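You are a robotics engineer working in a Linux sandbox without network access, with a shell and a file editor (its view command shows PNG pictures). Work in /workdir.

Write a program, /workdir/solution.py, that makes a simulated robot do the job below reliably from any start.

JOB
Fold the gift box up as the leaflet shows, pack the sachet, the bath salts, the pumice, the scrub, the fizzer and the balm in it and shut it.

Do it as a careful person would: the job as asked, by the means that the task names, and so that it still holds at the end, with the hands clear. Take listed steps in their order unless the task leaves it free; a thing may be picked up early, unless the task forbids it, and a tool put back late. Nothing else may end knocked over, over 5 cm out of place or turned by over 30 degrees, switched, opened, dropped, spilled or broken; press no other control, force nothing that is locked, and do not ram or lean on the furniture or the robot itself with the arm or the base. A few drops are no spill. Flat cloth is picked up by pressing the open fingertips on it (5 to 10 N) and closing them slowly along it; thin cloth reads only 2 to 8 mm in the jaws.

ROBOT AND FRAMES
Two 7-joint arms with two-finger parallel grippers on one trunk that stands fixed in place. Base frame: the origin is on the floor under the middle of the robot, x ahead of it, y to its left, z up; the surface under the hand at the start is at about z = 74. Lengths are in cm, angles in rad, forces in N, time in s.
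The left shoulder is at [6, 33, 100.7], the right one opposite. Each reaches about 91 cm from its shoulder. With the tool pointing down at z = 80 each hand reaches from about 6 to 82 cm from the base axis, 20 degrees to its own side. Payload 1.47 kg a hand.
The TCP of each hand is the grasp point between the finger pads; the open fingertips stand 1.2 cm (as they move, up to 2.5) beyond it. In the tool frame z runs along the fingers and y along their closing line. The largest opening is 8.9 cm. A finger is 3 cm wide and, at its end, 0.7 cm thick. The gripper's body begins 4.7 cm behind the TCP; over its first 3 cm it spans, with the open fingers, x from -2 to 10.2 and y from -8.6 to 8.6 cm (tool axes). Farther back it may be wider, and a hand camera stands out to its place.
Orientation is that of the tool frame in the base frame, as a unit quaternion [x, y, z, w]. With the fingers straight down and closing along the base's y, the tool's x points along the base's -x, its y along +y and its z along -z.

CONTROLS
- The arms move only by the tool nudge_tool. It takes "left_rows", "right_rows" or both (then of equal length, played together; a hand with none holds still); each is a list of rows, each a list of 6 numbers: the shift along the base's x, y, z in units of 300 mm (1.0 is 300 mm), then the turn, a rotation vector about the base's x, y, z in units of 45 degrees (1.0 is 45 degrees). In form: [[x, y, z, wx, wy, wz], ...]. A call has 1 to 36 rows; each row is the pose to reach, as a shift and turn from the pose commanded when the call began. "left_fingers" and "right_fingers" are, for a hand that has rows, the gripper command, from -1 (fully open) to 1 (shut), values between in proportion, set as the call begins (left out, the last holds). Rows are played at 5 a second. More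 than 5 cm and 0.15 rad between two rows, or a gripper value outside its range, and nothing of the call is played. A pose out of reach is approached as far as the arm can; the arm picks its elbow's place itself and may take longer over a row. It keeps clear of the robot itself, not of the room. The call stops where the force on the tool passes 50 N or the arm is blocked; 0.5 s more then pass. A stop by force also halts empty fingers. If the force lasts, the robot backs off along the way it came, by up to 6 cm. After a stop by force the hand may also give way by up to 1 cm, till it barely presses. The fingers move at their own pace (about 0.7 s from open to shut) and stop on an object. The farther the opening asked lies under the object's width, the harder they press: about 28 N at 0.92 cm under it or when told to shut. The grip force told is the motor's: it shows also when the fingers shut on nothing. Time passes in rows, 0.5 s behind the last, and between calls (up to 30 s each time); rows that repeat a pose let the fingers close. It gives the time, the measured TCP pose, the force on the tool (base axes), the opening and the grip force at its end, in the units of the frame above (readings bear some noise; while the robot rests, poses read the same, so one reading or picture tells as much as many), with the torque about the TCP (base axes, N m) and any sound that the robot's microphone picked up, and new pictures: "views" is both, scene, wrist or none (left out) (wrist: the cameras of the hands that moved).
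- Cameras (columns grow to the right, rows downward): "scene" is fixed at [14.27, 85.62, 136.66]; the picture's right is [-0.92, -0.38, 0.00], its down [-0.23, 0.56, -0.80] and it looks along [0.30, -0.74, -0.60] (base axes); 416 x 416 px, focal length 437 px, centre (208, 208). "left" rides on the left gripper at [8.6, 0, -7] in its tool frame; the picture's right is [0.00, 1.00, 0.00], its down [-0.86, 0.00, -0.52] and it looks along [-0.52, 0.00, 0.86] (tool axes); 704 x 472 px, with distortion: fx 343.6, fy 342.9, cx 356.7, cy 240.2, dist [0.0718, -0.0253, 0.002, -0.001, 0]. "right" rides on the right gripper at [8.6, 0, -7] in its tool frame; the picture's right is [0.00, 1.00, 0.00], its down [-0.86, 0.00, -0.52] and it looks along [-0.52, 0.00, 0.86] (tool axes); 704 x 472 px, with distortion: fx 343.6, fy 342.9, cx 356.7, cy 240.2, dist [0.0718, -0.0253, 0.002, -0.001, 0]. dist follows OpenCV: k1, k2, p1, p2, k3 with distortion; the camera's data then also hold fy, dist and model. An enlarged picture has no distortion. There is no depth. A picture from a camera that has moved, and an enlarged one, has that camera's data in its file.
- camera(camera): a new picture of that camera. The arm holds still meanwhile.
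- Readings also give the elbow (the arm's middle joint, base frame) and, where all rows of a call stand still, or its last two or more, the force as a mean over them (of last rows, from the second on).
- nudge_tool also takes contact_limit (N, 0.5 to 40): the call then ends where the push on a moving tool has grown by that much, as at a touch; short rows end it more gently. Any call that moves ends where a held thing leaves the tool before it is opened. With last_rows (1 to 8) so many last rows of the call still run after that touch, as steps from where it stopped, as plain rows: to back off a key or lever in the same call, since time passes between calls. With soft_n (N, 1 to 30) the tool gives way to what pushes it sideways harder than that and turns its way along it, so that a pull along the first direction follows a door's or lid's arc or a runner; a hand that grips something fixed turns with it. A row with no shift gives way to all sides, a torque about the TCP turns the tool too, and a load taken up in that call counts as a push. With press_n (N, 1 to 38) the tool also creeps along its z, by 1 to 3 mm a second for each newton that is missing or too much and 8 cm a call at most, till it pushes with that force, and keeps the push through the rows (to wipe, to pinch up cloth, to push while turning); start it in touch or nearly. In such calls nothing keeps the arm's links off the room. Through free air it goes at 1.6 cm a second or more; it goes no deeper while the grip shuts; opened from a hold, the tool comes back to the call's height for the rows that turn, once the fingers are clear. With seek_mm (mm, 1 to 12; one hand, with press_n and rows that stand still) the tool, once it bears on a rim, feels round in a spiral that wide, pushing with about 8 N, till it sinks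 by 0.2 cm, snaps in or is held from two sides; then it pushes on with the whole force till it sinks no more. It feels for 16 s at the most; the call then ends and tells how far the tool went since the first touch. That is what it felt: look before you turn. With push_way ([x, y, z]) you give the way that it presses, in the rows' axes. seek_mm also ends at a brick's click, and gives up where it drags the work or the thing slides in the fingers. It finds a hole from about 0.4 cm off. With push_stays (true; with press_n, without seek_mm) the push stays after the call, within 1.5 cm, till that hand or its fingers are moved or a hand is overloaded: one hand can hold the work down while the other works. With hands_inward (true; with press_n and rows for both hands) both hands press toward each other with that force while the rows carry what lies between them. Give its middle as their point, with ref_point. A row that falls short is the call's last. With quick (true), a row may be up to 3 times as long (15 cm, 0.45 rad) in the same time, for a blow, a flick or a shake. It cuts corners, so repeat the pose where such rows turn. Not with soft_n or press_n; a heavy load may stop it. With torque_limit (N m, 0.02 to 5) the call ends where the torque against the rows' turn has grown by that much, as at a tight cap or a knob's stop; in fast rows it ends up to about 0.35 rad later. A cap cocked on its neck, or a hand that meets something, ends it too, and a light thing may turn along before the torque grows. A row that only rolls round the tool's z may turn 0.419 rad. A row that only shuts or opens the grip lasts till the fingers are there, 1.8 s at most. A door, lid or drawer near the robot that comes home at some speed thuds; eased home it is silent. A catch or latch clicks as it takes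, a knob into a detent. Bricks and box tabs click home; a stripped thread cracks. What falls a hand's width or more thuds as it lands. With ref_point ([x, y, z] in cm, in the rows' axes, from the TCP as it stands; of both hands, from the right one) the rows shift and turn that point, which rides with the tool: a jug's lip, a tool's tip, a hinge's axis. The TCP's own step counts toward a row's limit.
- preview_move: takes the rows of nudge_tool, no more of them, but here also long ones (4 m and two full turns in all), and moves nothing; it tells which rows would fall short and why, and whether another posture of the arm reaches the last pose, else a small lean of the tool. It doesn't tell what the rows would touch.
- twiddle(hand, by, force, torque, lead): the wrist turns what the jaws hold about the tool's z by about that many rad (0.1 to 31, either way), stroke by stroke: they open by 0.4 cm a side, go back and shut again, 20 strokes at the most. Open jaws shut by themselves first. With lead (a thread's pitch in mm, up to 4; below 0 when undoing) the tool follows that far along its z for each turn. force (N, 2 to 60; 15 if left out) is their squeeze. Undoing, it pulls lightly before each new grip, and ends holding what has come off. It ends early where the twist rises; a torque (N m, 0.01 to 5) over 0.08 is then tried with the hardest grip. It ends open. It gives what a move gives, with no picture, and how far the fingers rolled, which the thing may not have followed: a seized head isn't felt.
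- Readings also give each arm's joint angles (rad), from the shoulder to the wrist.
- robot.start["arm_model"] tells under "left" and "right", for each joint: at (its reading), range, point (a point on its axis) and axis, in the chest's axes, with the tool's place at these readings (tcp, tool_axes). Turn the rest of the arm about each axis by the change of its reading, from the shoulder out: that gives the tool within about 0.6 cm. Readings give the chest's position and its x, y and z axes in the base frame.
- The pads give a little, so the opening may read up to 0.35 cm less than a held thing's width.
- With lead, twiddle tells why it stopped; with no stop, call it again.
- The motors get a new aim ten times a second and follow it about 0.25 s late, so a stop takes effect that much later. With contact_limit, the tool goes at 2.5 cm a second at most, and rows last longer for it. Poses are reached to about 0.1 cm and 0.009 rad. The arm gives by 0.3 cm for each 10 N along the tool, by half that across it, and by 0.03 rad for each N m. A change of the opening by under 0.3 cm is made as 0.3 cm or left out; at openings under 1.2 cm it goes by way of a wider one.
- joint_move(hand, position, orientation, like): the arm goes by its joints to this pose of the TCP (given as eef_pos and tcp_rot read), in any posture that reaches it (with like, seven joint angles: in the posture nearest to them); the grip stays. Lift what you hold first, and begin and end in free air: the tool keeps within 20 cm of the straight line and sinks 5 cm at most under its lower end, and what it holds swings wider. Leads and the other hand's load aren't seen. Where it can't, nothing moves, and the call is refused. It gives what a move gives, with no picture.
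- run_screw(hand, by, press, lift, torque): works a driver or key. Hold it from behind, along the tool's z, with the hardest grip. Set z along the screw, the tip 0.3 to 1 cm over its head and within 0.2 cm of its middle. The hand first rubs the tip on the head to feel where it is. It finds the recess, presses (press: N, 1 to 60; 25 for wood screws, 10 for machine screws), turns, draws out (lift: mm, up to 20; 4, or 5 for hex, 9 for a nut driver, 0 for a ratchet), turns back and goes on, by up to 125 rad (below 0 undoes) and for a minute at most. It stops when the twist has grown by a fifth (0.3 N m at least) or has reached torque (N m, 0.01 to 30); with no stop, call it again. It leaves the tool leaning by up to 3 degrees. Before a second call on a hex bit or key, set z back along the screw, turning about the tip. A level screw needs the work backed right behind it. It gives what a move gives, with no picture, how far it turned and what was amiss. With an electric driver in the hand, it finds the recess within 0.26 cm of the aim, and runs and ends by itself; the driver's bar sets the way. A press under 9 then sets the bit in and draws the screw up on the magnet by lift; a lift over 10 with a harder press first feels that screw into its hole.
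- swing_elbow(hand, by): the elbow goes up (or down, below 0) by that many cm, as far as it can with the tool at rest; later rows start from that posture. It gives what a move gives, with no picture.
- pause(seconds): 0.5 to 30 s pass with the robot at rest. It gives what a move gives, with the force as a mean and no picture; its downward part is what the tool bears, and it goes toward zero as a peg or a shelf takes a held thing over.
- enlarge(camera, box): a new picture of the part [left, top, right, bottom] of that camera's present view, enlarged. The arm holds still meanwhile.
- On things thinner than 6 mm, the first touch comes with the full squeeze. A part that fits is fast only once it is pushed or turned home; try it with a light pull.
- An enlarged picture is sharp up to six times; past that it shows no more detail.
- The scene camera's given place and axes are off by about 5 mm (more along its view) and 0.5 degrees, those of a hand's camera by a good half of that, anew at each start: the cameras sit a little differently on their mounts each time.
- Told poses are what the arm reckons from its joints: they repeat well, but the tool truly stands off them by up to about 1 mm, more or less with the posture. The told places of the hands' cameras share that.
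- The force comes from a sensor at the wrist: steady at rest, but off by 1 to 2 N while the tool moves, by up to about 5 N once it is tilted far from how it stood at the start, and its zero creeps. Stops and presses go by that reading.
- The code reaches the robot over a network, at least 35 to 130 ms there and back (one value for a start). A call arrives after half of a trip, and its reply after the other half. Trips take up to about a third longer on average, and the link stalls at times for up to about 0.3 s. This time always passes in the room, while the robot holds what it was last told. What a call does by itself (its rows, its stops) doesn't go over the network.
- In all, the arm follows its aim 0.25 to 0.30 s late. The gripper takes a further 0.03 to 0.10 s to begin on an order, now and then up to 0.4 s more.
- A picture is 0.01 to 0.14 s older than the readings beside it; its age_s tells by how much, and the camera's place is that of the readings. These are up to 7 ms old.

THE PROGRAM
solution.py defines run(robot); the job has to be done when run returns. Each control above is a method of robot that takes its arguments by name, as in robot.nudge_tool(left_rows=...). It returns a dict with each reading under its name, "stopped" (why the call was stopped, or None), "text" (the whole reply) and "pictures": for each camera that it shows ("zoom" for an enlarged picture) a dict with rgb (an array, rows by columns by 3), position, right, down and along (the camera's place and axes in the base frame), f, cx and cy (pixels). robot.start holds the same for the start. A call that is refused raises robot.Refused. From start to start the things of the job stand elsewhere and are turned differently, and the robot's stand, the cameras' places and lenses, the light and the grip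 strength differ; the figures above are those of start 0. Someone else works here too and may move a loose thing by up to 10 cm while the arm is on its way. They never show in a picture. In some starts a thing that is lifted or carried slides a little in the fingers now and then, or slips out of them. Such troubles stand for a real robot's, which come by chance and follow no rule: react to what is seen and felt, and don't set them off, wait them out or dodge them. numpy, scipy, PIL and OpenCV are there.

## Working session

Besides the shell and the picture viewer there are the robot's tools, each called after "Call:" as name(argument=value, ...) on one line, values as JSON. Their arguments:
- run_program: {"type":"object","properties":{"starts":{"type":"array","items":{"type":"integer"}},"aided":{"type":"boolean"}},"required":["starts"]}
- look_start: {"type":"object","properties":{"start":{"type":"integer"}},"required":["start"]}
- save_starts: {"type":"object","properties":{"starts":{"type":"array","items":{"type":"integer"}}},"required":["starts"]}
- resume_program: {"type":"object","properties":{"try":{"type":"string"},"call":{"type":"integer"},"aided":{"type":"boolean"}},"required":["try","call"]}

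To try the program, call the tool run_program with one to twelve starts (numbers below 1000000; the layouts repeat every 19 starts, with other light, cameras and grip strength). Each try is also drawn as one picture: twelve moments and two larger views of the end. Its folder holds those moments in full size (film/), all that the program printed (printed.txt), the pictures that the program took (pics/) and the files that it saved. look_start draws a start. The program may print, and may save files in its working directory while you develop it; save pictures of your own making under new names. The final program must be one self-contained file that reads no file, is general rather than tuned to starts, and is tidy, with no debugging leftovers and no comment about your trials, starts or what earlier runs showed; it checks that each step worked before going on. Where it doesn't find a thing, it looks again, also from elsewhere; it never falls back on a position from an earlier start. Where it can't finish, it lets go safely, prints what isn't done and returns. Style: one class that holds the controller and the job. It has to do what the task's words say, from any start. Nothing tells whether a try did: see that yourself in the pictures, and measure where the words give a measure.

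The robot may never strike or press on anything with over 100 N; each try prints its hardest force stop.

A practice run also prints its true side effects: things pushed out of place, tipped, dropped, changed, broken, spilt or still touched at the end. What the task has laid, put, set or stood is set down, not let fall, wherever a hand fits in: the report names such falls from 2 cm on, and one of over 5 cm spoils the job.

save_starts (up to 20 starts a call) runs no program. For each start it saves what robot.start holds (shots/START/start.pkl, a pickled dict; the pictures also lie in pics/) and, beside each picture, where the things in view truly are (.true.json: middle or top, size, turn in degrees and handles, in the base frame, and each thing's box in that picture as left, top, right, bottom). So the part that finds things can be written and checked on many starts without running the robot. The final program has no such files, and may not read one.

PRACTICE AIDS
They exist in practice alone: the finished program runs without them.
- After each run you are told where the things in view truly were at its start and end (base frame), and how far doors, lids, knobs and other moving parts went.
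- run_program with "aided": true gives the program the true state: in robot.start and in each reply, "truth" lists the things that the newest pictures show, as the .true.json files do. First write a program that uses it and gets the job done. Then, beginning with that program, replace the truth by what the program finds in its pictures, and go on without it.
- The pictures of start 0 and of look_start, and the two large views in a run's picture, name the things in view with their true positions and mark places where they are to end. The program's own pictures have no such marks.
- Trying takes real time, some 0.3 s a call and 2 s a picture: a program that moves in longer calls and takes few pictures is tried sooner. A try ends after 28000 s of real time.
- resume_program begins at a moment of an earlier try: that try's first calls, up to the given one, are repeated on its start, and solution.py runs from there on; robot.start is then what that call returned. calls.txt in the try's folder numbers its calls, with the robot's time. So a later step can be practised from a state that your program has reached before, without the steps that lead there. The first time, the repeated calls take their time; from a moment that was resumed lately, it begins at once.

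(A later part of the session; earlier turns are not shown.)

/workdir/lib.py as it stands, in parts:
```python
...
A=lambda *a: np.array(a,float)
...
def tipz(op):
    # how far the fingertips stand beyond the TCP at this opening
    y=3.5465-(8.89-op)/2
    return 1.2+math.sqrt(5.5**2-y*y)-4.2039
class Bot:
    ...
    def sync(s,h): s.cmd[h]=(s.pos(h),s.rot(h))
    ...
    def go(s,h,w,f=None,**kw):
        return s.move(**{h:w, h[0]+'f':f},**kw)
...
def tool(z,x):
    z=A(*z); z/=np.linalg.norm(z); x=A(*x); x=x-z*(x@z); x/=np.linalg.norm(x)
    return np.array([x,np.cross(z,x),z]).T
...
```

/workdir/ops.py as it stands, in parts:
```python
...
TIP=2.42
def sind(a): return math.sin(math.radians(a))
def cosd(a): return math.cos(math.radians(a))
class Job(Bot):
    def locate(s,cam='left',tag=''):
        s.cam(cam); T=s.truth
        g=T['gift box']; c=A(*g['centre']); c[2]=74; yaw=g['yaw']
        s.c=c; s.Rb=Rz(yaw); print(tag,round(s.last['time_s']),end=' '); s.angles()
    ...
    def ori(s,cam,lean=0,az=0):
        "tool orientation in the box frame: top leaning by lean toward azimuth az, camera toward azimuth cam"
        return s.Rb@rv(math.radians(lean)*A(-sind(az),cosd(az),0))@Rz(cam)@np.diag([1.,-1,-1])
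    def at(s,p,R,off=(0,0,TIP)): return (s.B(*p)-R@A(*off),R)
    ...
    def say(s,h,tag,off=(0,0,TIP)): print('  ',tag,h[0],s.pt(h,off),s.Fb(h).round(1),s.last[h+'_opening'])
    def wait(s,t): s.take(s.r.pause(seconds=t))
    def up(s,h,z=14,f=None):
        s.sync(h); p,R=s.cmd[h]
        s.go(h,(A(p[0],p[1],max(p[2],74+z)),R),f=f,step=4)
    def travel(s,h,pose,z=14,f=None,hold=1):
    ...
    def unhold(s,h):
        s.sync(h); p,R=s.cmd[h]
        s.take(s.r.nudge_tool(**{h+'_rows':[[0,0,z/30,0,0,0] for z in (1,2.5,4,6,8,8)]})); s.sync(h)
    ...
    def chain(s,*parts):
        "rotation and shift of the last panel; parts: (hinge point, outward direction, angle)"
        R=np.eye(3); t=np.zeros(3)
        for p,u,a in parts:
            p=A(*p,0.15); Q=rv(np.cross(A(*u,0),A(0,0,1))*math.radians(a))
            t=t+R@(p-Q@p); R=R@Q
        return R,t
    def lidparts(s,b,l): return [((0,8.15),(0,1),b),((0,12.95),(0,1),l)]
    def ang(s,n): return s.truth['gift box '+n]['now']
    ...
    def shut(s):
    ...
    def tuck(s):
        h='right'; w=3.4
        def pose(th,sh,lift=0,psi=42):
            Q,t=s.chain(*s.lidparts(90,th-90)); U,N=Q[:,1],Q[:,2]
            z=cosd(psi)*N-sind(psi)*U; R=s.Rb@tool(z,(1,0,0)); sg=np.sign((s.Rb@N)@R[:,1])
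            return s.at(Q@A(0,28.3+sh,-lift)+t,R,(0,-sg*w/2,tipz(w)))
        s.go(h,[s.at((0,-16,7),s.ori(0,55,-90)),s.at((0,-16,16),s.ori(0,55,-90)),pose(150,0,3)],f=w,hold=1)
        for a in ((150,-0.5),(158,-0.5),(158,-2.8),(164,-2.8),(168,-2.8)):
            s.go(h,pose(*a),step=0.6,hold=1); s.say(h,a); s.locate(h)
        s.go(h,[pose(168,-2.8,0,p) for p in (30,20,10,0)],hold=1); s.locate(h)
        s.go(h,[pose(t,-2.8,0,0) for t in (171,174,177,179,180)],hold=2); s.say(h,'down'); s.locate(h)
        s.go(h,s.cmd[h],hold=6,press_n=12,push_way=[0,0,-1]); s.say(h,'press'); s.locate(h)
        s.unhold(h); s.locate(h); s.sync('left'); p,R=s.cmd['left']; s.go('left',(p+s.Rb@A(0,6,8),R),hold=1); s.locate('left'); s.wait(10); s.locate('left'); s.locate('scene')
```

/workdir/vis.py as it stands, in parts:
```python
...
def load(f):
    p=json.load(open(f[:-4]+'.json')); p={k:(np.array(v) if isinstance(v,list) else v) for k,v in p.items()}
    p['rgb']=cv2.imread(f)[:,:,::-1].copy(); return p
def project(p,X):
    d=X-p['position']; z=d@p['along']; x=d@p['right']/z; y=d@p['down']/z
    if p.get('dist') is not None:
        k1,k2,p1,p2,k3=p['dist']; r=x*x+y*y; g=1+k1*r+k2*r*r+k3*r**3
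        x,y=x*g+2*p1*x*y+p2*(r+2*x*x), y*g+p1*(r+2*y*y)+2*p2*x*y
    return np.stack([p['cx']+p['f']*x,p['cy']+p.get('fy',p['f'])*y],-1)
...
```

View /workdir/v/a.png

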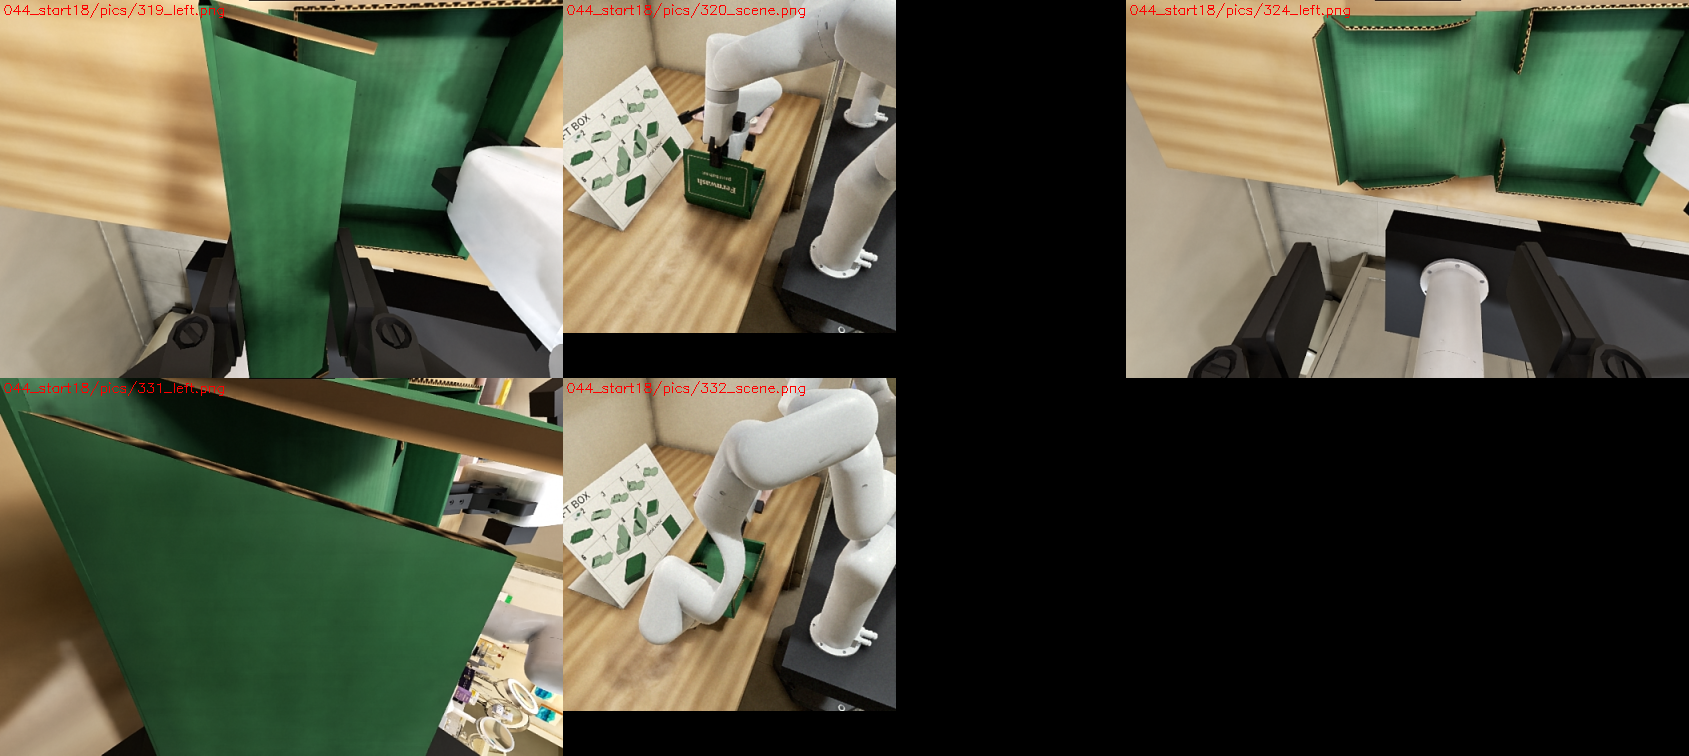

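```bash
cd /workdir && cat >> ops.py <<'EOF'
    def flap(s,top=105):
        h='left'; b,l=s.ang('back wall'),s.ang('lid')
        def pose(b,l,a,back=0):
            Q,t=s.chain(*s.lidparts(b,l),((0,28.3),(0,1),a))
            z=-Q[:,1]
            return s.at(Q@A(0,30.6,0.15)+t-z*back,s.Rb@tool(z,(1,0,0)))
        s.travel(h,pose(b,l,0,5),z=30,f=5)
        s.go(h,pose(b,l,0),hold=1); s.go(h,pose(b,l,0),f=0,hold=4); s.say(h,'grip')
        s.go(h,[pose(b+(22-b)*t,l+(10-l)*t,top*t) for t in np.linspace(0,1,16)[1:]],hold=2); s.say(h,'flap'); s.wait(6); s.locate(h); s.locate('scene')
        W=[pose(22+(b-22)*t,10+(l-10)*t,top-50*t) for t in np.linspace(0,1,8)[1:]]
        s.go(h,W,hold=1); s.go(h,W[-1],f=3,hold=2); s.go(h,pose(b,l,top-50,5),hold=1); s.locate(h,'flap')
EOF
cat > e9.py <<'EOF'
def run(robot):
    s=Job(robot); s.truth['gift box back wall']={'now':44}; s.truth['gift box lid']={'now':22}; s.locate('scene')
    s.flap(); s.up('left',30); s.locate('left'); s.shut()
EOF
cat lib.py ops.py e9.py > solution.py
```

```text
(no output)
```

Call:
resume_program(try="040_start18", call=237, aided=true)

```text
start 18: the program ran to its end; ended at 481 s after 37 calls; force stops 0; side effects: gift box front is still touched; gift box lid is still touched; picture: runs/045_start18/film.png
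truly, at the start (base frame, cm): gift box middle [42.1, 22.1, 74.1], turned 5.0 degrees; sachet middle [61.7, -12.1, 75.6], turned -85.0 degrees; gift box inside top [42.1, 22.3, 74.3], turned 5.0 degrees; bath salts middle [44.2, -20.8, 75.7], turned -94.0 degrees; pumice middle [52.9, -12.0, 75.5], turned -89.0 degrees; scrub middle [44.1, -12.2, 75.6], turned -97.0 degrees; fizzer middle [61.8, -20.8, 75.6], turned -89.0 degrees; balm middle [53.0, -20.8, 75.4], turned -79.0 degrees; gift box front wall middle [43.1, 11.6, 74.1], turned to -0.0 degrees (shut 90.0, open 0.0); gift box wall top middle [43.3, 8.9, 74.1], turned to -0.0 degrees (shut 90.0, open 0.0); gift box left side middle [30.1, 21.0, 74.1], turned to 0.0 degrees (shut 90.0, open 0.0); gift box right side middle [54.1, 23.2, 74.1], turned to 0.0 degrees (shut 90.0, open 0.0); gift box inner wall middle [43.6, 6.2, 74.1], turned to 0.0 degrees (shut 90.0, open 0.0); gift box back wall middle [41.1, 32.7, 74.1], turned to -0.0 degrees (shut 90.0, open 0.0); gift box left front ear middle [31.1, 10.3, 74.1], turned to -0.0 degrees (shut 90.0, open 0.0); gift box right front ear middle [55.1, 12.5, 74.1], turned to -0.0 degrees (shut 90.0, open 0.0)
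truly, at the end (base frame, cm): gift box middle [39.9, 22.6, 74.1], turned 3.0 degrees; sachet middle [61.7, -12.1, 75.6], turned -85.0 degrees; fizzer middle [61.8, -20.8, 75.6], turned -89.0 degrees; gift box wall top middle [40.3, 14.9, 78.9], turned to 92.4 degrees (shut 90.0, open 0.0); gift box front wall middle [40.3, 14.5, 76.6], turned to 90.5 degrees (shut 90.0, open 0.0); gift box back wall middle [39.5, 30.8, 76.6], turned to 90.6 degrees (shut 90.0, open 0.0); gift box inner wall middle [40.2, 15.2, 76.5], turned to 86.8 degrees (shut 90.0, open 0.0); gift box lid middle [39.8, 24.5, 83.4], turned to 53.8 degrees (shut 90.0, open 0.0); gift box left back ear middle [32.6, 30.1, 76.5], turned to 91.0 degrees (shut 90.0, open 0.0); gift box right back ear middle [46.5, 30.7, 76.5], turned to 91.0 degrees (shut 90.0, open 0.0); gift box lid flap middle [40.2, 16.5, 87.2], turned to 54.9 degrees (shut 90.0, open 0.0); gift box left lid wing middle [31.1, 22.8, 82.1], turned to 102.6 degrees (shut 90.0, open 0.0); gift box right lid wing middle [48.6, 23.6, 82.1], turned to 102.7 degrees (shut 90.0, open 0.0); gift box left side middle [30.3, 22.2, 76.6], turned to 90.2 degrees (shut 90.0, open 0.0); gift box right side middle [49.5, 23.1, 76.6], turned to 89.9 degrees (shut 90.0, open 0.0); gift box leaflet middle [69.8, 26.0, 87.3], turned -90.0 degrees
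truly, parts that move: gift box front wall turns from 90 (shut) to 0 (open) degrees: -0 at the start, -0 to 90.5 on the way, 90.5 at the end; gift box wall top turns from 90 (shut) to 0 (open) degrees: -0 at the start, -0 to 93.9 on the way, 92.4 at the end; gift box left side turns from 90 (shut) to 0 (open) degrees: 0 at the start, 0 to 90.2 on the way, 90.2 at the end; gift box right side turns from 90 (shut) to 0 (open) degrees: 0 at the start, 0 to 90 on the way, 89.9 at the end; gift box inner wall turns from 90 (shut) to 0 (open) degrees: 0 at the start, 0 to 86.8 on the way, 86.8 at the end; gift box back wall turns from 90 (shut) to 0 (open) degrees: -0 at the start, -0 to 90.6 on the way, 90.6 at the end; gift box left front ear turns from 90 (shut) to 0 (open) degrees: -0 at the start, -0 to 89.6 on the way, 89.6 at the end; gift box right front ear turns from 90 (shut) to 0 (open) degrees: -0 at the start, -0 to 89.6 on the way, 89.6 at the end
2 lff:-3 rbe:91 rfe:89 rs:90 wt:93 [39.8, 23.0, 74.2] 3.0 0
   grip l [-0.03 18.81 19.51] [ 0.9  0.1 -0. ] 0.31
   flap l [ 0.06 23.89 11.62] [-1.2 -1.2  0.6] 0.31
 455   ANG bw:18 fw:89 iw:86 lbe:91 lfe:89 llw:102 ls:90 l:15 lff:103 rbe:91 rfe:89 rlw:102 rs:90 wt:93 [39.8, 23.0, 74.2] 3.0 0
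 455   ANG bw:18 fw:89 iw:86 lbe:91 lfe:89 llw:102 ls:90 l:15 lff:103 rbe:91 rfe:89 rlw:102 rs:90 wt:93 [39.8, 23.0, 74.2] 3.0 0
flap 460   ANG bw:34 fw:89 iw:86 lbe:91 lfe:89 llw:102 ls:90 l:23 lff:54 rbe:91 rfe:89 rlw:102 rs:90 wt:93 [39.8, 23.0, 74.2] 3.0 0
 461   ANG bw:34 fw:89 iw:86 lbe:91 lfe:89 llw:102 ls:90 l:23 lff:54 rbe:91 rfe:89 rlw:102 rs:90 wt:93 [39.8, 23.0, 74.2] 3.0 0
   14 l [-0.04 14.04  2.84] [0.9 1.1 0.1] 4.4
 473   ANG bw:58 fw:89 iw:86 lbe:91 lfe:89 llw:102 ls:90 l:28 lff:54 rbe:91 rfe:89 rlw:102 rs:90 wt:92 [39.8, 22.8, 74.2] 3.0 0
 473   ANG bw:58 fw:89 iw:86 lbe:91 lfe:89 llw:102 ls:90 l:28 lff:54 rbe:91 rfe:89 rlw:102 rs:90 wt:92 [39.8, 22.8, 74.1] 3.0 0
   12 l [ 0.01 12.07  2.87] [0.7 1.5 0.8] 4.4
 475   ANG bw:76 fw:89 iw:86 lbe:91 lfe:89 llw:102 ls:90 l:31 lff:54 rbe:91 rfe:89 rlw:102 rs:90 wt:92 [39.8, 22.8, 74.1] 3.0 0
 475   ANG bw:76 fw:89 iw:86 lbe:91 lfe:89 llw:102 ls:90 l:31 lff:54 rbe:91 rfe:89 rlw:102 rs:90 wt:92 [39.8, 22.8, 74.1] 3.0 0
   11 l [-0.04 11.04  2.93] [ 1.2  1.6 -0.1] 4.37
 477   ANG bw:85 fw:89 iw:86 lbe:91 lfe:89 llw:102 ls:90 l:31 lff:54 rbe:91 rfe:89 rlw:102 rs:90 wt:92 [39.8, 22.8, 74.2] 3.0 0
 477   ANG bw:85 fw:89 iw:86 lbe:91 lfe:89 llw:102 ls:90 l:31 lff:54 rbe:91 rfe:89 rlw:102 rs:90 wt:92 [39.8, 22.8, 74.2] 3.0 0
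   10 l [-0.   10.09  2.91] [1.1 2.3 0.7] 4.4
 478   ANG bw:90 fw:89 iw:86 lbe:91 lfe:89 llw:102 ls:90 l:36 lff:54 rbe:91 rfe:89 rlw:102 rs:90 wt:92 [39.8, 22.8, 74.1] 3.0 0
 478   ANG bw:90 fw:89 iw:86 lbe:91 lfe:89 llw:102 ls:90 l:36 lff:54 rbe:91 rfe:89 rlw:102 rs:90 wt:92 [39.8, 22.8, 74.1] 3.0 0
   9 l [0.01 9.13 2.98] [0.6 3.  3.5] 4.48
 479   ANG bw:90 fw:90 iw:86 lbe:91 lfe:89 llw:102 ls:90 l:46 lff:54 rbe:91 rfe:89 rlw:102 rs:90 wt:92 [39.9, 22.7, 74.1] 3.0 0
 479   ANG bw:90 fw:90 iw:86 lbe:91 lfe:89 llw:102 ls:90 l:46 lff:54 rbe:91 rfe:89 rlw:102 rs:90 wt:92 [39.9, 22.7, 74.1] 3.0 0
   8.3 l [-0.04  8.48  3.01] [-1.6  3.1  4.3] 4.56
 481   ANG bw:90 fw:90 iw:86 lbe:91 lfe:89 llw:102 ls:90 l:53 lff:54 rbe:91 rfe:89 rlw:102 rs:90 wt:92 [39.9, 22.6, 74.1] 3.0 0
 481   ANG bw:90 fw:90 iw:86 lbe:91 lfe:89 llw:102 ls:90 l:53 lff:54 rbe:91 rfe:89 rlw:102 rs:90 wt:92 [39.9, 22.6, 74.1] 3.0 0
```

```bash
cd /workdir && sed -i 's/pose(150,0,3)\],f=w/pose(143,0,2.5)],f=w/; s/for a in ((150,-0.5),/for a in ((145,-0.5),/' ops.py && cat > e9.py <<'EOF'
def run(robot):
    s=Job(robot); s.locate('scene')
    s.tuck()
EOF
cat lib.py ops.py e9.py > solution.py; tail -1 runs/045_start18/calls.txt
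```

```text
274 481.0 s camera
```

Call:
resume_program(try="045_start18", call=274, aided=true)

```text
start 18: the program ran to its end; ended at 517 s after 25 calls; force stops 0; side effects: none; picture: runs/046_start18/film.png
truly, at the start (base frame, cm): gift box middle [42.1, 22.1, 74.1], turned 5.0 degrees; sachet middle [61.7, -12.1, 75.6], turned -85.0 degrees; gift box inside top [42.1, 22.3, 74.3], turned 5.0 degrees; bath salts middle [44.2, -20.8, 75.7], turned -94.0 degrees; pumice middle [52.9, -12.0, 75.5], turned -89.0 degrees; scrub middle [44.1, -12.2, 75.6], turned -97.0 degrees; fizzer middle [61.8, -20.8, 75.6], turned -89.0 degrees; balm middle [53.0, -20.8, 75.4], turned -79.0 degrees; gift box front wall middle [43.1, 11.6, 74.1], turned to -0.0 degrees (shut 90.0, open 0.0); gift box wall top middle [43.3, 8.9, 74.1], turned to -0.0 degrees (shut 90.0, open 0.0); gift box left side middle [30.1, 21.0, 74.1], turned to 0.0 degrees (shut 90.0, open 0.0); gift box right side middle [54.1, 23.2, 74.1], turned to 0.0 degrees (shut 90.0, open 0.0); gift box inner wall middle [43.6, 6.2, 74.1], turned to 0.0 degrees (shut 90.0, open 0.0); gift box back wall middle [41.1, 32.7, 74.1], turned to -0.0 degrees (shut 90.0, open 0.0); gift box left front ear middle [31.1, 10.3, 74.1], turned to -0.0 degrees (shut 90.0, open 0.0); gift box right front ear middle [55.1, 12.5, 74.1], turned to -0.0 degrees (shut 90.0, open 0.0)
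truly, at the end (base frame, cm): gift box middle [40.2, 14.7, 74.1], turned 3.0 degrees; sachet middle [61.7, -12.1, 75.6], turned -85.0 degrees; gift box inside top [40.2, 14.9, 74.3], turned 3.0 degrees; pumice middle [52.9, -12.0, 75.5], turned -89.0 degrees; scrub middle [44.1, -12.2, 75.6], turned -97.0 degrees; fizzer middle [61.8, -20.8, 75.6], turned -89.0 degrees; balm middle [53.0, -20.8, 75.4], turned -79.0 degrees; gift box lid middle [39.4, 28.7, 84.8], turned to 25.6 degrees (shut 90.0, open 0.0); gift box lid flap middle [39.3, 30.0, 93.6], turned to 54.9 degrees (shut 90.0, open 0.0); gift box wall top middle [40.7, 6.9, 78.9], turned to 92.2 degrees (shut 90.0, open 0.0); gift box inner wall middle [40.6, 7.3, 76.6], turned to 87.0 degrees (shut 90.0, open 0.0); gift box front wall middle [40.7, 6.5, 76.6], turned to 89.4 degrees (shut 90.0, open 0.0); gift box right lid wing middle [48.2, 27.6, 85.7], turned to 102.7 degrees (shut 90.0, open 0.0); gift box left lid wing middle [30.7, 26.6, 85.7], turned to 102.6 degrees (shut 90.0, open 0.0); gift box left side middle [30.6, 14.1, 76.6], turned to 90.2 degrees (shut 90.0, open 0.0); gift box right side middle [49.8, 15.3, 76.6], turned to 89.9 degrees (shut 90.0, open 0.0)
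truly, parts that move: gift box front wall turns from 90 (shut) to 0 (open) degrees: -0 at the start, -0 to 90.5 on the way, 89.4 at the end; gift box wall top turns from 90 (shut) to 0 (open) degrees: -0 at the start, -0 to 93.9 on the way, 92.2 at the end; gift box left side turns from 90 (shut) to 0 (open) degrees: 0 at the start, 0 to 90.2 on the way, 90.2 at the end; gift box right side turns from 90 (shut) to 0 (open) degrees: 0 at the start, 0 to 90 on the way, 89.9 at the end; gift box inner wall turns from 90 (shut) to 0 (open) degrees: 0 at the start, 0 to 87 on the way, 87 at the end; gift box back wall turns from 90 (shut) to 0 (open) degrees: -0 at the start, -0 to 90.6 on the way, 45.5 at the end; gift box left front ear turns from 90 (shut) to 0 (open) degrees: -0 at the start, -0 to 90 on the way, 89.6 at the end; gift box right front ear turns from 90 (shut) to 0 (open) degrees: -0 at the start, -0 to 90 on the way, 89.6 at the end
 481   ANG bw:90 fw:90 iw:86 lbe:91 lfe:90 llw:102 l:53 lff:54 rbe:91 rfe:90 rlw:102 wt:92 [39.9, 22.6, 74.1] 3.0 0
   (145, -0.5) r [-0.03 -5.47 13.48] [ 0.3  0.3 -0.1] 3.39
 486   ANG bw:47 fw:89 iw:86 lbe:90 lfe:90 llw:102 ls:90 l:25 lff:54 rbe:90 rfe:90 rlw:102 rs:89 wt:92 [40.2, 15.1, 74.1] 3.0 0
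   (158, -0.5) r [-0.01 -6.99 10.05] [ 1.3  0.4 -0.4] 3.39
 491   ANG bw:46 fw:89 iw:86 lbe:90 lfe:89 llw:102 ls:90 l:25 lff:54 rbe:90 rfe:89 rlw:102 rs:89 wt:92 [40.2, 14.9, 74.1] 3.0 0
   (158, -2.8) r [ 0.02 -4.89  9.3 ] [ 0.8  0.4 -0.1] 3.39
 493   ANG bw:46 fw:89 iw:86 lbe:90 lfe:89 llw:102 ls:90 l:25 lff:54 rbe:90 rfe:89 rlw:102 rs:89 wt:92 [40.2, 14.8, 74.1] 3.0 0
   (164, -2.8) r [ 0.03 -5.26  7.87] [ 1.5  0.4 -0.3] 3.39
 494   ANG bw:45 fw:89 iw:86 lbe:90 lfe:89 llw:102 ls:90 l:25 lff:54 rbe:90 rfe:89 rlw:102 rs:89 wt:92 [40.2, 14.8, 74.1] 3.0 0
   (168, -2.8) r [-0.06 -5.46  6.91] [ 1.5  0.2 -0.5] 3.39
 495   ANG bw:45 fw:89 iw:86 lbe:90 lfe:89 llw:102 ls:90 l:25 lff:54 rbe:90 rfe:89 rlw:102 rs:89 wt:92 [40.2, 14.8, 74.1] 3.0 0
 498   ANG bw:45 fw:89 iw:86 lbe:90 lfe:89 llw:102 ls:90 l:25 lff:54 rbe:90 rfe:89 rlw:102 rs:89 wt:92 [40.2, 14.7, 74.1] 3.0 0
   down r [ 0.03 -5.99  5.19] [-0.1  0.4  0.1] 3.39
 500   ANG bw:45 fw:89 iw:86 lbe:90 lfe:89 llw:102 ls:90 l:25 lff:54 rbe:90 rfe:89 rlw:102 rs:89 wt:92 [40.2, 14.7, 74.1] 3.0 0
   press r [ 0.02 -5.8   5.1 ] [-2.7 -2.  10.9] 3.47
 502   ANG bw:45 fw:90 iw:86 lbe:90 lfe:90 llw:102 ls:90 l:25 lff:54 rbe:90 rfe:90 rlw:102 rs:89 wt:92 [40.2, 14.7, 74.1] 3.0 0
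 504   ANG bw:45 fw:89 iw:87 lbe:90 lfe:89 llw:102 ls:90 l:25 lff:54 rbe:90 rfe:89 rlw:102 rs:89 wt:92 [40.2, 14.7, 74.1] 3.0 0
 506   ANG bw:45 fw:89 iw:87 lbe:90 lfe:89 llw:102 ls:90 l:25 lff:54 rbe:90 rfe:89 rlw:102 rs:89 wt:92 [40.2, 14.7, 74.1] 3.0 0
 516   ANG bw:45 fw:89 iw:87 lbe:90 lfe:89 llw:102 ls:90 l:25 lff:54 rbe:90 rfe:89 rlw:102 rs:89 wt:92 [40.2, 14.7, 74.1] 3.0 0
 516   ANG bw:45 fw:89 iw:87 lbe:90 lfe:89 llw:102 ls:90 l:25 lff:54 rbe:90 rfe:89 rlw:102 rs:89 wt:92 [40.2, 14.7, 74.1] 3.0 0
```

```bash
cd /workdir && sed -n '248,258p' runs/045_start18/calls.txt; cat >> ops.py <<'EOF'
    def sweep(s):
        h='left'; R=s.ori(90,22,90); P=(-1.6,0,TIP)
        s.travel(h,s.at((0,27,6.3),R,P),z=26,f=0)
        s.go(h,s.at((0,15,6.3),R,P),step=2); s.locate('scene')
        s.go(h,s.at((0,9,6.3),R,P),step=0.7,hold=1); s.say(h,9,P); s.locate('scene')
        s.go(h,s.at((0,5.8,6.3),R,P),step=0.5,hold=1); s.say(h,6,P); s.locate(h); s.locate('scene')
        s.go(h,s.cmd[h],hold=4,press_n=9,push_way=[0,0,-1]); s.say(h,'p',P)
        s.go(h,s.cmd[h],hold=5,press_n=16,push_way=[0,0,-1],push_stays=True); s.sync(h); s.say(h,'p',P); s.locate(h); s.locate('scene')
    def tuck(s):
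        h='right'; w=3.4
        def pose(th,sh,lift=0,psi=42):
            Q,t=s.chain(*s.lidparts(90,th-90)); U,N=Q[:,1],Q[:,2]
            z=cosd(psi)*N-sind(psi)*U; R=s.Rb@tool(z,(1,0,0)); sg=np.sign((s.Rb@N)@R[:,1])
            return s.at(Q@A(0,28.3+sh,-lift)+t,R,(0,-sg*w/2,tipz(w)))
        s.go(h,[s.at((0,-16,7),s.ori(0,55,-90)),s.at((0,-16,14),s.ori(0,55,-90)),pose(152,0,2)],f=w,hold=1); s.locate(h)
        for a in ((160,-0.5),(160,-2.8),(164,-2.8),(168,-2.8)):
            s.go(h,pose(*a),step=0.6,hold=1); s.say(h,a); s.locate(h)
        s.go(h,[pose(168,-2.8,0,p) for p in (30,20,10)],hold=1); s.locate(h)
        s.go(h,[pose(t,-2.3,0,p) for t,p in ((171,10),(174,10),(177,5),(179,0),(180,0))],hold=2); s.say(h,'down'); s.locate(h)
        s.go(h,s.cmd[h],hold=6,press_n=12,push_way=[0,0,-1]); s.say(h,'press'); s.locate(h)
        s.unhold('left'); s.locate(h); s.unhold(h); s.locate(h); s.wait(10); s.locate('left'); s.locate('scene')
EOF
cat > e9.py <<'EOF'
def run(robot):
    s=Job(robot); s.locate('scene')
    s.sweep(); s.tuck()
EOF
cat lib.py ops.py e9.py > solution.py
```

```text
248 459.9 s nudge_tool
249 460.0 s camera
250 461.0 s nudge_tool
251 461.1 s camera
252 462.5 s nudge_tool
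253 463.5 s nudge_tool
254 466.1 s nudge_tool
255 467.1 s nudge_tool
256 471.4 s nudge_tool
257 473.4 s nudge_tool
258 473.4 s camera
```

Call:
resume_program(try="045_start18", call=255, aided=true)

```text
start 18: the program ran to its end; ended at 513 s after 36 calls; force stops 0; side effects: none; picture: runs/047_start18/film.png
truly, at the start (base frame, cm): gift box middle [42.1, 22.1, 74.1], turned 5.0 degrees; sachet middle [61.7, -12.1, 75.6], turned -85.0 degrees; gift box inside top [42.1, 22.3, 74.3], turned 5.0 degrees; bath salts middle [44.2, -20.8, 75.7], turned -94.0 degrees; pumice middle [52.9, -12.0, 75.5], turned -89.0 degrees; scrub middle [44.1, -12.2, 75.6], turned -97.0 degrees; fizzer middle [61.8, -20.8, 75.6], turned -89.0 degrees; balm middle [53.0, -20.8, 75.4], turned -79.0 degrees; gift box front wall middle [43.1, 11.6, 74.1], turned to -0.0 degrees (shut 90.0, open 0.0); gift box wall top middle [43.3, 8.9, 74.1], turned to -0.0 degrees (shut 90.0, open 0.0); gift box left side middle [30.1, 21.0, 74.1], turned to 0.0 degrees (shut 90.0, open 0.0); gift box right side middle [54.1, 23.2, 74.1], turned to 0.0 degrees (shut 90.0, open 0.0); gift box inner wall middle [43.6, 6.2, 74.1], turned to 0.0 degrees (shut 90.0, open 0.0); gift box back wall middle [41.1, 32.7, 74.1], turned to -0.0 degrees (shut 90.0, open 0.0); gift box left front ear middle [31.1, 10.3, 74.1], turned to -0.0 degrees (shut 90.0, open 0.0); gift box right front ear middle [55.1, 12.5, 74.1], turned to -0.0 degrees (shut 90.0, open 0.0)
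truly, at the end (base frame, cm): gift box middle [40.0, 22.8, 74.2], turned 3.0 degrees; sachet middle [61.7, -12.1, 75.6], turned -85.0 degrees; gift box inside top [40.0, 22.9, 74.3], turned 3.0 degrees; bath salts middle [44.2, -20.8, 75.7], turned -94.0 degrees; pumice middle [52.9, -12.0, 75.5], turned -89.0 degrees; fizzer middle [61.8, -20.8, 75.6], turned -89.0 degrees; balm middle [53.0, -20.8, 75.4], turned -79.0 degrees; gift box wall top middle [40.4, 14.9, 78.9], turned to 92.0 degrees (shut 90.0, open 0.0); gift box inner wall middle [40.3, 15.3, 76.6], turned to 87.2 degrees (shut 90.0, open 0.0); gift box front wall middle [40.4, 14.6, 76.6], turned to 89.4 degrees (shut 90.0, open 0.0); gift box lid flap middle [40.3, 15.7, 76.3], turned to 84.8 degrees (shut 90.0, open 0.0); gift box lid middle [40.0, 23.5, 78.6], turned to 94.8 degrees (shut 90.0, open 0.0); gift box back wall middle [39.6, 31.0, 76.6], turned to 87.6 degrees (shut 90.0, open 0.0); gift box right lid wing middle [48.8, 23.6, 76.8], turned to 102.6 degrees (shut 90.0, open 0.0); gift box left lid wing middle [31.2, 22.8, 76.8], turned to 102.5 degrees (shut 90.0, open 0.0); gift box right side middle [49.6, 23.2, 76.6], turned to 89.9 degrees (shut 90.0, open 0.0)
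truly, parts that move: gift box front wall turns from 90 (shut) to 0 (open) degrees: -0 at the start, -0 to 90.5 on the way, 89.4 at the end; gift box wall top turns from 90 (shut) to 0 (open) degrees: -0 at the start, -0 to 93.9 on the way, 92 at the end; gift box left side turns from 90 (shut) to 0 (open) degrees: 0 at the start, 0 to 90.2 on the way, 90.2 at the end; gift box right side turns from 90 (shut) to 0 (open) degrees: 0 at the start, 0 to 90 on the way, 89.9 at the end; gift box inner wall turns from 90 (shut) to 0 (open) degrees: 0 at the start, 0 to 87.2 on the way, 87.2 at the end; gift box back wall turns from 90 (shut) to 0 (open) degrees: -0 at the start, -0 to 90.6 on the way, 87.6 at the end; gift box left front ear turns from 90 (shut) to 0 (open) degrees: -0 at the start, -0 to 90 on the way, 90 at the end; gift box right front ear turns from 90 (shut) to 0 (open) degrees: -0 at the start, -0 to 90 on the way, 90 at the end
6.4 ] [-0.1  4.3  1.3] 0.0
 479   ANG bw:90 fw:90 iw:87 lbe:90 lfe:90 llw:102 ls:90 l:56 lff:59 rbe:90 rfe:90 rlw:102 rs:89 wt:92 [39.9, 22.5, 74.1] 3.0 0
 479   ANG bw:90 fw:90 iw:87 lbe:90 lfe:90 llw:102 ls:90 l:56 lff:59 rbe:90 rfe:90 rlw:102 rs:89 wt:92 [39.9, 22.5, 74.1] 3.0 0
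   p l [0.03 6.07 6.02] [0.  0.9 5.7] 0.0
   p l [0.05 6.08 5.99] [-3.6  0.1 15.6] 0.0
 482   ANG bw:90 fw:90 iw:87 lbe:90 lfe:90 llw:102 ls:90 l:67 lff:59 rbe:90 rfe:90 rlw:102 rs:89 wt:92 [39.9, 22.7, 74.2] 3.0 0
 482   ANG bw:90 fw:90 iw:87 lbe:90 lfe:90 llw:102 ls:90 l:67 lff:59 rbe:90 rfe:90 rlw:102 rs:89 wt:92 [39.9, 22.7, 74.2] 3.0 0
 486   ANG bw:90 fw:89 iw:87 lbe:90 lfe:90 llw:102 ls:90 l:68 lff:59 rbe:90 rfe:90 rlw:102 rs:89 wt:92 [39.9, 22.7, 74.1] 3.0 0
   (160, -0.5) r [ 0.01 -7.32  9.66] [1.  0.2 0.2] 3.39
 488   ANG bw:90 fw:89 iw:87 lbe:90 lfe:90 llw:102 ls:90 l:68 lff:59 rbe:90 rfe:90 rlw:102 rs:89 wt:92 [39.9, 22.7, 74.1] 3.0 0
   (160, -2.8) r [-0.01 -5.23  8.89] [ 1.  -3.3  0.6] 3.44
 490   ANG bw:88 fw:89 iw:87 lbe:90 lfe:90 llw:102 ls:90 l:70 lff:91 rbe:90 rfe:90 rlw:102 rs:89 wt:92 [39.9, 22.7, 74.1] 3.0 0
   (164, -2.8) r [ 0.04 -5.44  7.88] [ 1.4 -2.6  0.9] 3.44
 491   ANG bw:89 fw:89 iw:87 lbe:90 lfe:90 llw:102 ls:90 l:74 lff:93 rbe:90 rfe:90 rlw:102 rs:89 wt:92 [39.9, 22.7, 74.1] 3.0 0
   (168, -2.8) r [ 0.06 -5.58  6.94] [ 3.  -1.9  0.4] 3.44
 492   ANG bw:89 fw:89 iw:87 lbe:90 lfe:90 llw:102 ls:90 l:78 lff:95 rbe:90 rfe:90 rlw:102 rs:89 wt:92 [39.9, 22.7, 74.1] 3.0 0
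 495   ANG bw:89 fw:89 iw:87 lbe:90 lfe:90 llw:102 ls:90 l:78 lff:95 rbe:90 rfe:90 rlw:102 rs:89 wt:92 [40.0, 22.7, 74.1] 3.0 0
   down r [-0.05 -6.61  5.21] [-0.1  0.7  0.6] 3.39
 497   ANG bw:89 fw:89 iw:87 lbe:90 lfe:90 llw:102 ls:90 l:90 lff:89 rbe:90 rfe:90 rlw:102 rs:89 wt:92 [40.0, 22.7, 74.1] 3.0 0
   press r [ 0.07 -6.46  4.52] [-2.4 -3.2  8.5] 3.56
 499   ANG bw:89 fw:90 iw:87 lbe:90 lfe:90 llw:102 ls:90 l:93 lff:86 rbe:90 rfe:90 rlw:102 rs:89 wt:92 [40.0, 22.7, 74.1] 3.0 0
 501   ANG bw:89 fw:90 iw:87 lbe:90 lfe:90 llw:102 ls:90 l:93 lff:86 rbe:90 rfe:90 rlw:102 rs:89 wt:92 [40.0, 22.7, 74.1] 3.0 0
 502   ANG bw:87 fw:89 iw:87 lbe:90 lfe:90 llw:102 ls:90 l:94 lff:84 rbe:90 rfe:90 rlw:102 rs:89 wt:92 [40.0, 22.8, 74.2] 3.0 0
 513   ANG bw:87 fw:89 iw:87 lbe:90 lfe:90 llw:102 ls:90 l:94 lff:84 rbe:90 rfe:90 rlw:102 rs:89 wt:92 [40.0, 22.8, 74.2] 3.0 0
 513   ANG bw:87 fw:89 iw:87 lbe:90 lfe:90 llw:102 ls:90 l:94 lff:84 rbe:90 rfe:90 rlw:102 rs:89 wt:92 [40.0, 22.8, 74.2] 3.0 0
```

View /workdir/runs/047_start18/film.png

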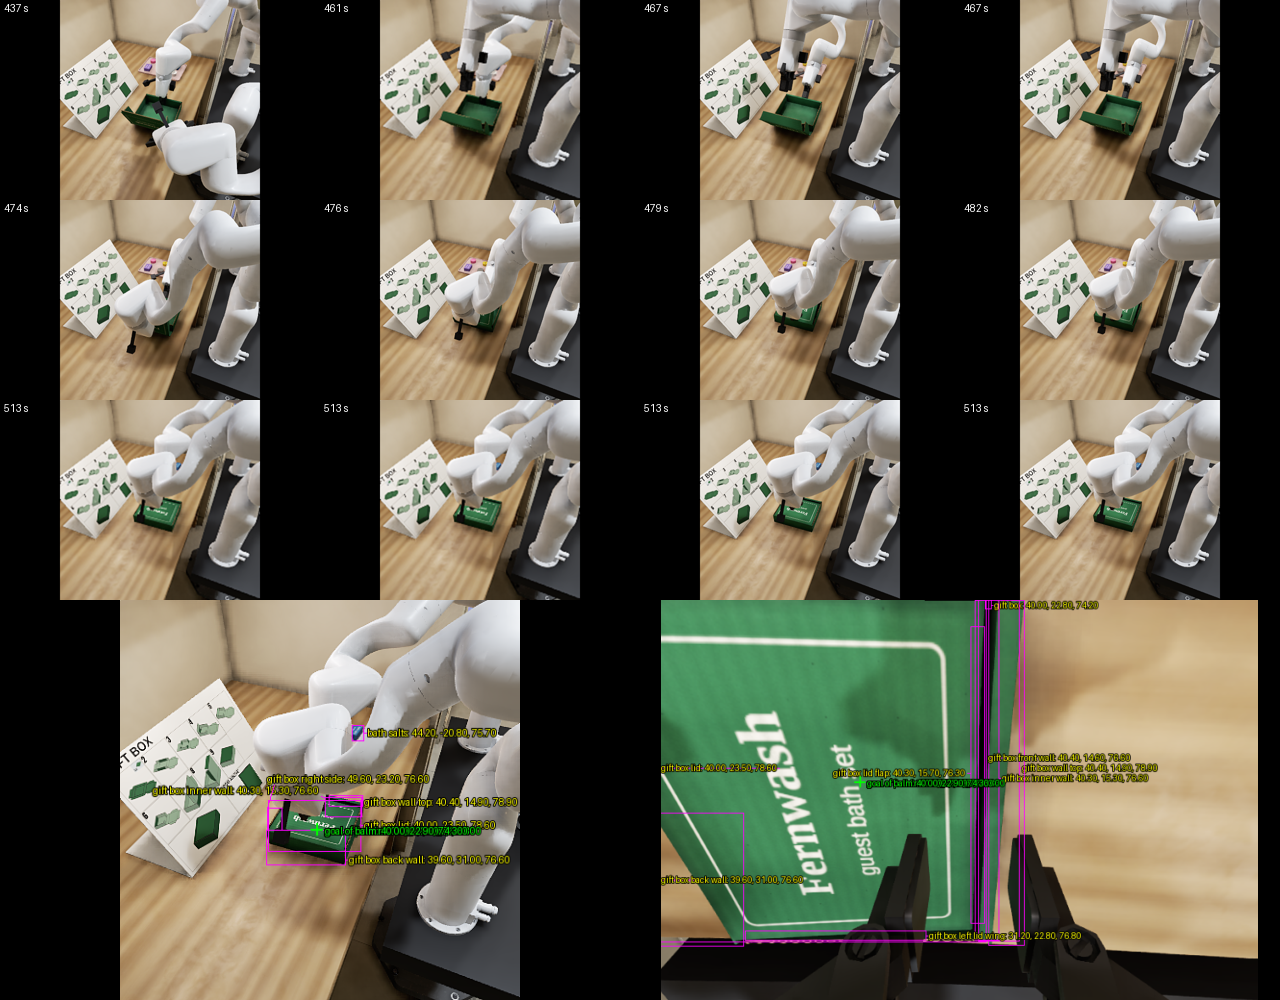

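```bash
cd /workdir && cat vis.py; ls shots/0 shots/0/pics; python3 - <<'EOF'
import json,glob
for s in range(19):
    T={}
    for f in sorted(glob.glob(f'shots/{s}/pics/*.true.json')):
        d=json.load(open(f))
        d=d if isinstance(d,list) else d.get('things',d)
        for t in d: T[t['name']]=t
    def g(n): 
        t=T.get(n); 
        return None if t is None else ([round(x) for x in t.get('centre',t.get('top'))[:2]],t.get('yaw'))
    print(s,g('gift box'),'leaf',g('gift box leaflet'),T.get('gift box leaflet',{}).get('size'),'tray',g('pink toiletry tray'),[n for n in T if not n.startswith('gift') and n not in('sachet','bath salts','pumice','scrub','fizzer','balm','pink toiletry tray')], T.get('gift box lid',{}).get('size'))
EOF
```

```text
import numpy as np, cv2, json
def load(f):
    p=json.load(open(f[:-4]+'.json')); p={k:(np.array(v) if isinstance(v,list) else v) for k,v in p.items()}
    p['rgb']=cv2.imread(f)[:,:,::-1].copy(); return p
def project(p,X):
    d=X-p['position']; z=d@p['along']; x=d@p['right']/z; y=d@p['down']/z
    if p.get('dist') is not None:
        k1,k2,p1,p2,k3=p['dist']; r=x*x+y*y; g=1+k1*r+k2*r*r+k3*r**3
        x,y=x*g+2*p1*x*y+p2*(r+2*x*x), y*g+p1*(r+2*y*y)+2*p2*x*y
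    return np.stack([p['cx']+p['f']*x,p['cy']+p.get('fy',p['f'])*y],-1)
def rect(p,c,yaw,xr,yr,s,z):
    a=np.radians(yaw); R=np.array([[np.cos(a),-np.sin(a),0],[np.sin(a),np.cos(a),0],[0,0,1]])
    u,v=np.meshgrid(np.arange(yr[0],yr[1],1/s),np.arange(xr[0],xr[1],1/s))
    X=np.stack([v,u,0*u],-1)@R.T+[c[0],c[1],z]
    q=project(p,X).astype(np.float32)
    return cv2.remap(p['rgb'],q[...,0]-0.5,q[...,1]-0.5,cv2.INTER_CUBIC)
shots/0:
pics
start.pkl

shots/0/pics:
000_left.json
000_left.png
000_left.true.json
000_right.json
000_right.png
000_right.true.json
000_scene.json
000_scene.png
000_scene.true.json
0 ([38, 16], 2.0) leaf ([66, 13], -95.0) [42.0, 19.3, 26.5] tray ([44, -28], -129.0) [] None
1 ([68, 23], 38.0) leaf None None tray ([68, -14], 61.0) [] None
2 ([50, 16], 5.0) leaf None None tray None [] None
3 ([58, 27], -8.0) leaf None None tray None [] None
4 ([57, 17], 9.0) leaf None None tray ([50, -22], -61.0) [] None
5 ([44, 21], 35.0) leaf None None tray ([52, -20], -171.0) [] None
6 ([60, 26], -4.0) leaf None None tray ([56, -16], 80.0) [] None
7 ([42, 7], -6.0) leaf ([70, 10], -98.0) [42.0, 19.3, 26.5] tray None [] None
8 ([66, 29], -4.0) leaf None None tray ([66, -15], 168.0) [] None
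9 ([52, 18], 7.0) leaf None None tray None [] None
10 ([52, 17], 32.0) leaf None None tray None [] None
11 ([38, 17], 4.0) leaf ([66, 16], -98.0) [42.0, 19.3, 26.5] tray ([48, -20], -95.0) [] None
12 ([47, 20], 5.0) leaf ([73, 10], -85.0) [42.0, 19.3, 26.5] tray None [] None
13 ([54, 26], -23.0) leaf None None tray ([60, -17], -12.0) [] None
14 ([34, 13], -10.0) leaf ([67, 9], -96.0) [42.0, 19.3, 26.5] tray ([33, -29], 12.0) [] None
15 ([52, 15], 14.0) leaf None None tray ([54, -19], 63.0) [] None
16 ([58, 29], 4.0) leaf None None tray ([63, -14], 2.0) [] None
17 ([43, 12], 18.0) leaf ([73, -3], -98.0) [42.0, 19.3, 26.5] tray ([40, -29], 9.0) [] None
18 ([42, 22], 5.0) leaf None None tray None [] None
```

```bash
cd /workdir && python3 - <<'EOF'
import json,glob,cv2,numpy as np
from vis import *
ims=[]
for s in range(19):
    S=2.4; out=None
    for cam in ('scene','right','left'):
        p=load(f'shots/{s}/pics/000_{cam}.png')
        u,v=np.meshgrid(np.arange(80,-60,-1/S),np.arange(115,0,-1/S))
        X=np.stack([v,u,0*u+74],-1)
        q=project(p,X).astype(np.float32); z=(X-p['position'])@p['along']
        im=cv2.remap(p['rgb'],q[...,0]-0.5,q[...,1]-0.5,cv2.INTER_AREA)
        H,W=p['rgb'].shape[:2]
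        d=X-p['position']; ok=(z>0)&(q[...,0]>0)&(q[...,0]<W)&(q[...,1]>0)&(q[...,1]<H*(1 if cam=='scene' else .62))&(np.hypot(d@p['right'],d@p['down'])<1.3*z)
        if out is None: out=im*0
        out[ok]=im[ok]
    out=np.ascontiguousarray(out[:,:,::-1])
    for y in (33,-33): cv2.circle(out,(int((80-y)*S),int((115-6)*S)),int(72*S),(0,0,255),1)
    cv2.putText(out,str(s),(3,20),0,0.7,(255,0,255),2)
    ims.append(out)
ims.append(ims[0]*0)
cv2.imwrite('v/a.png',np.vstack([np.hstack(ims[i:i+5]) for i in range(0,20,5)]))
EOF
```

```text
(no output)
```

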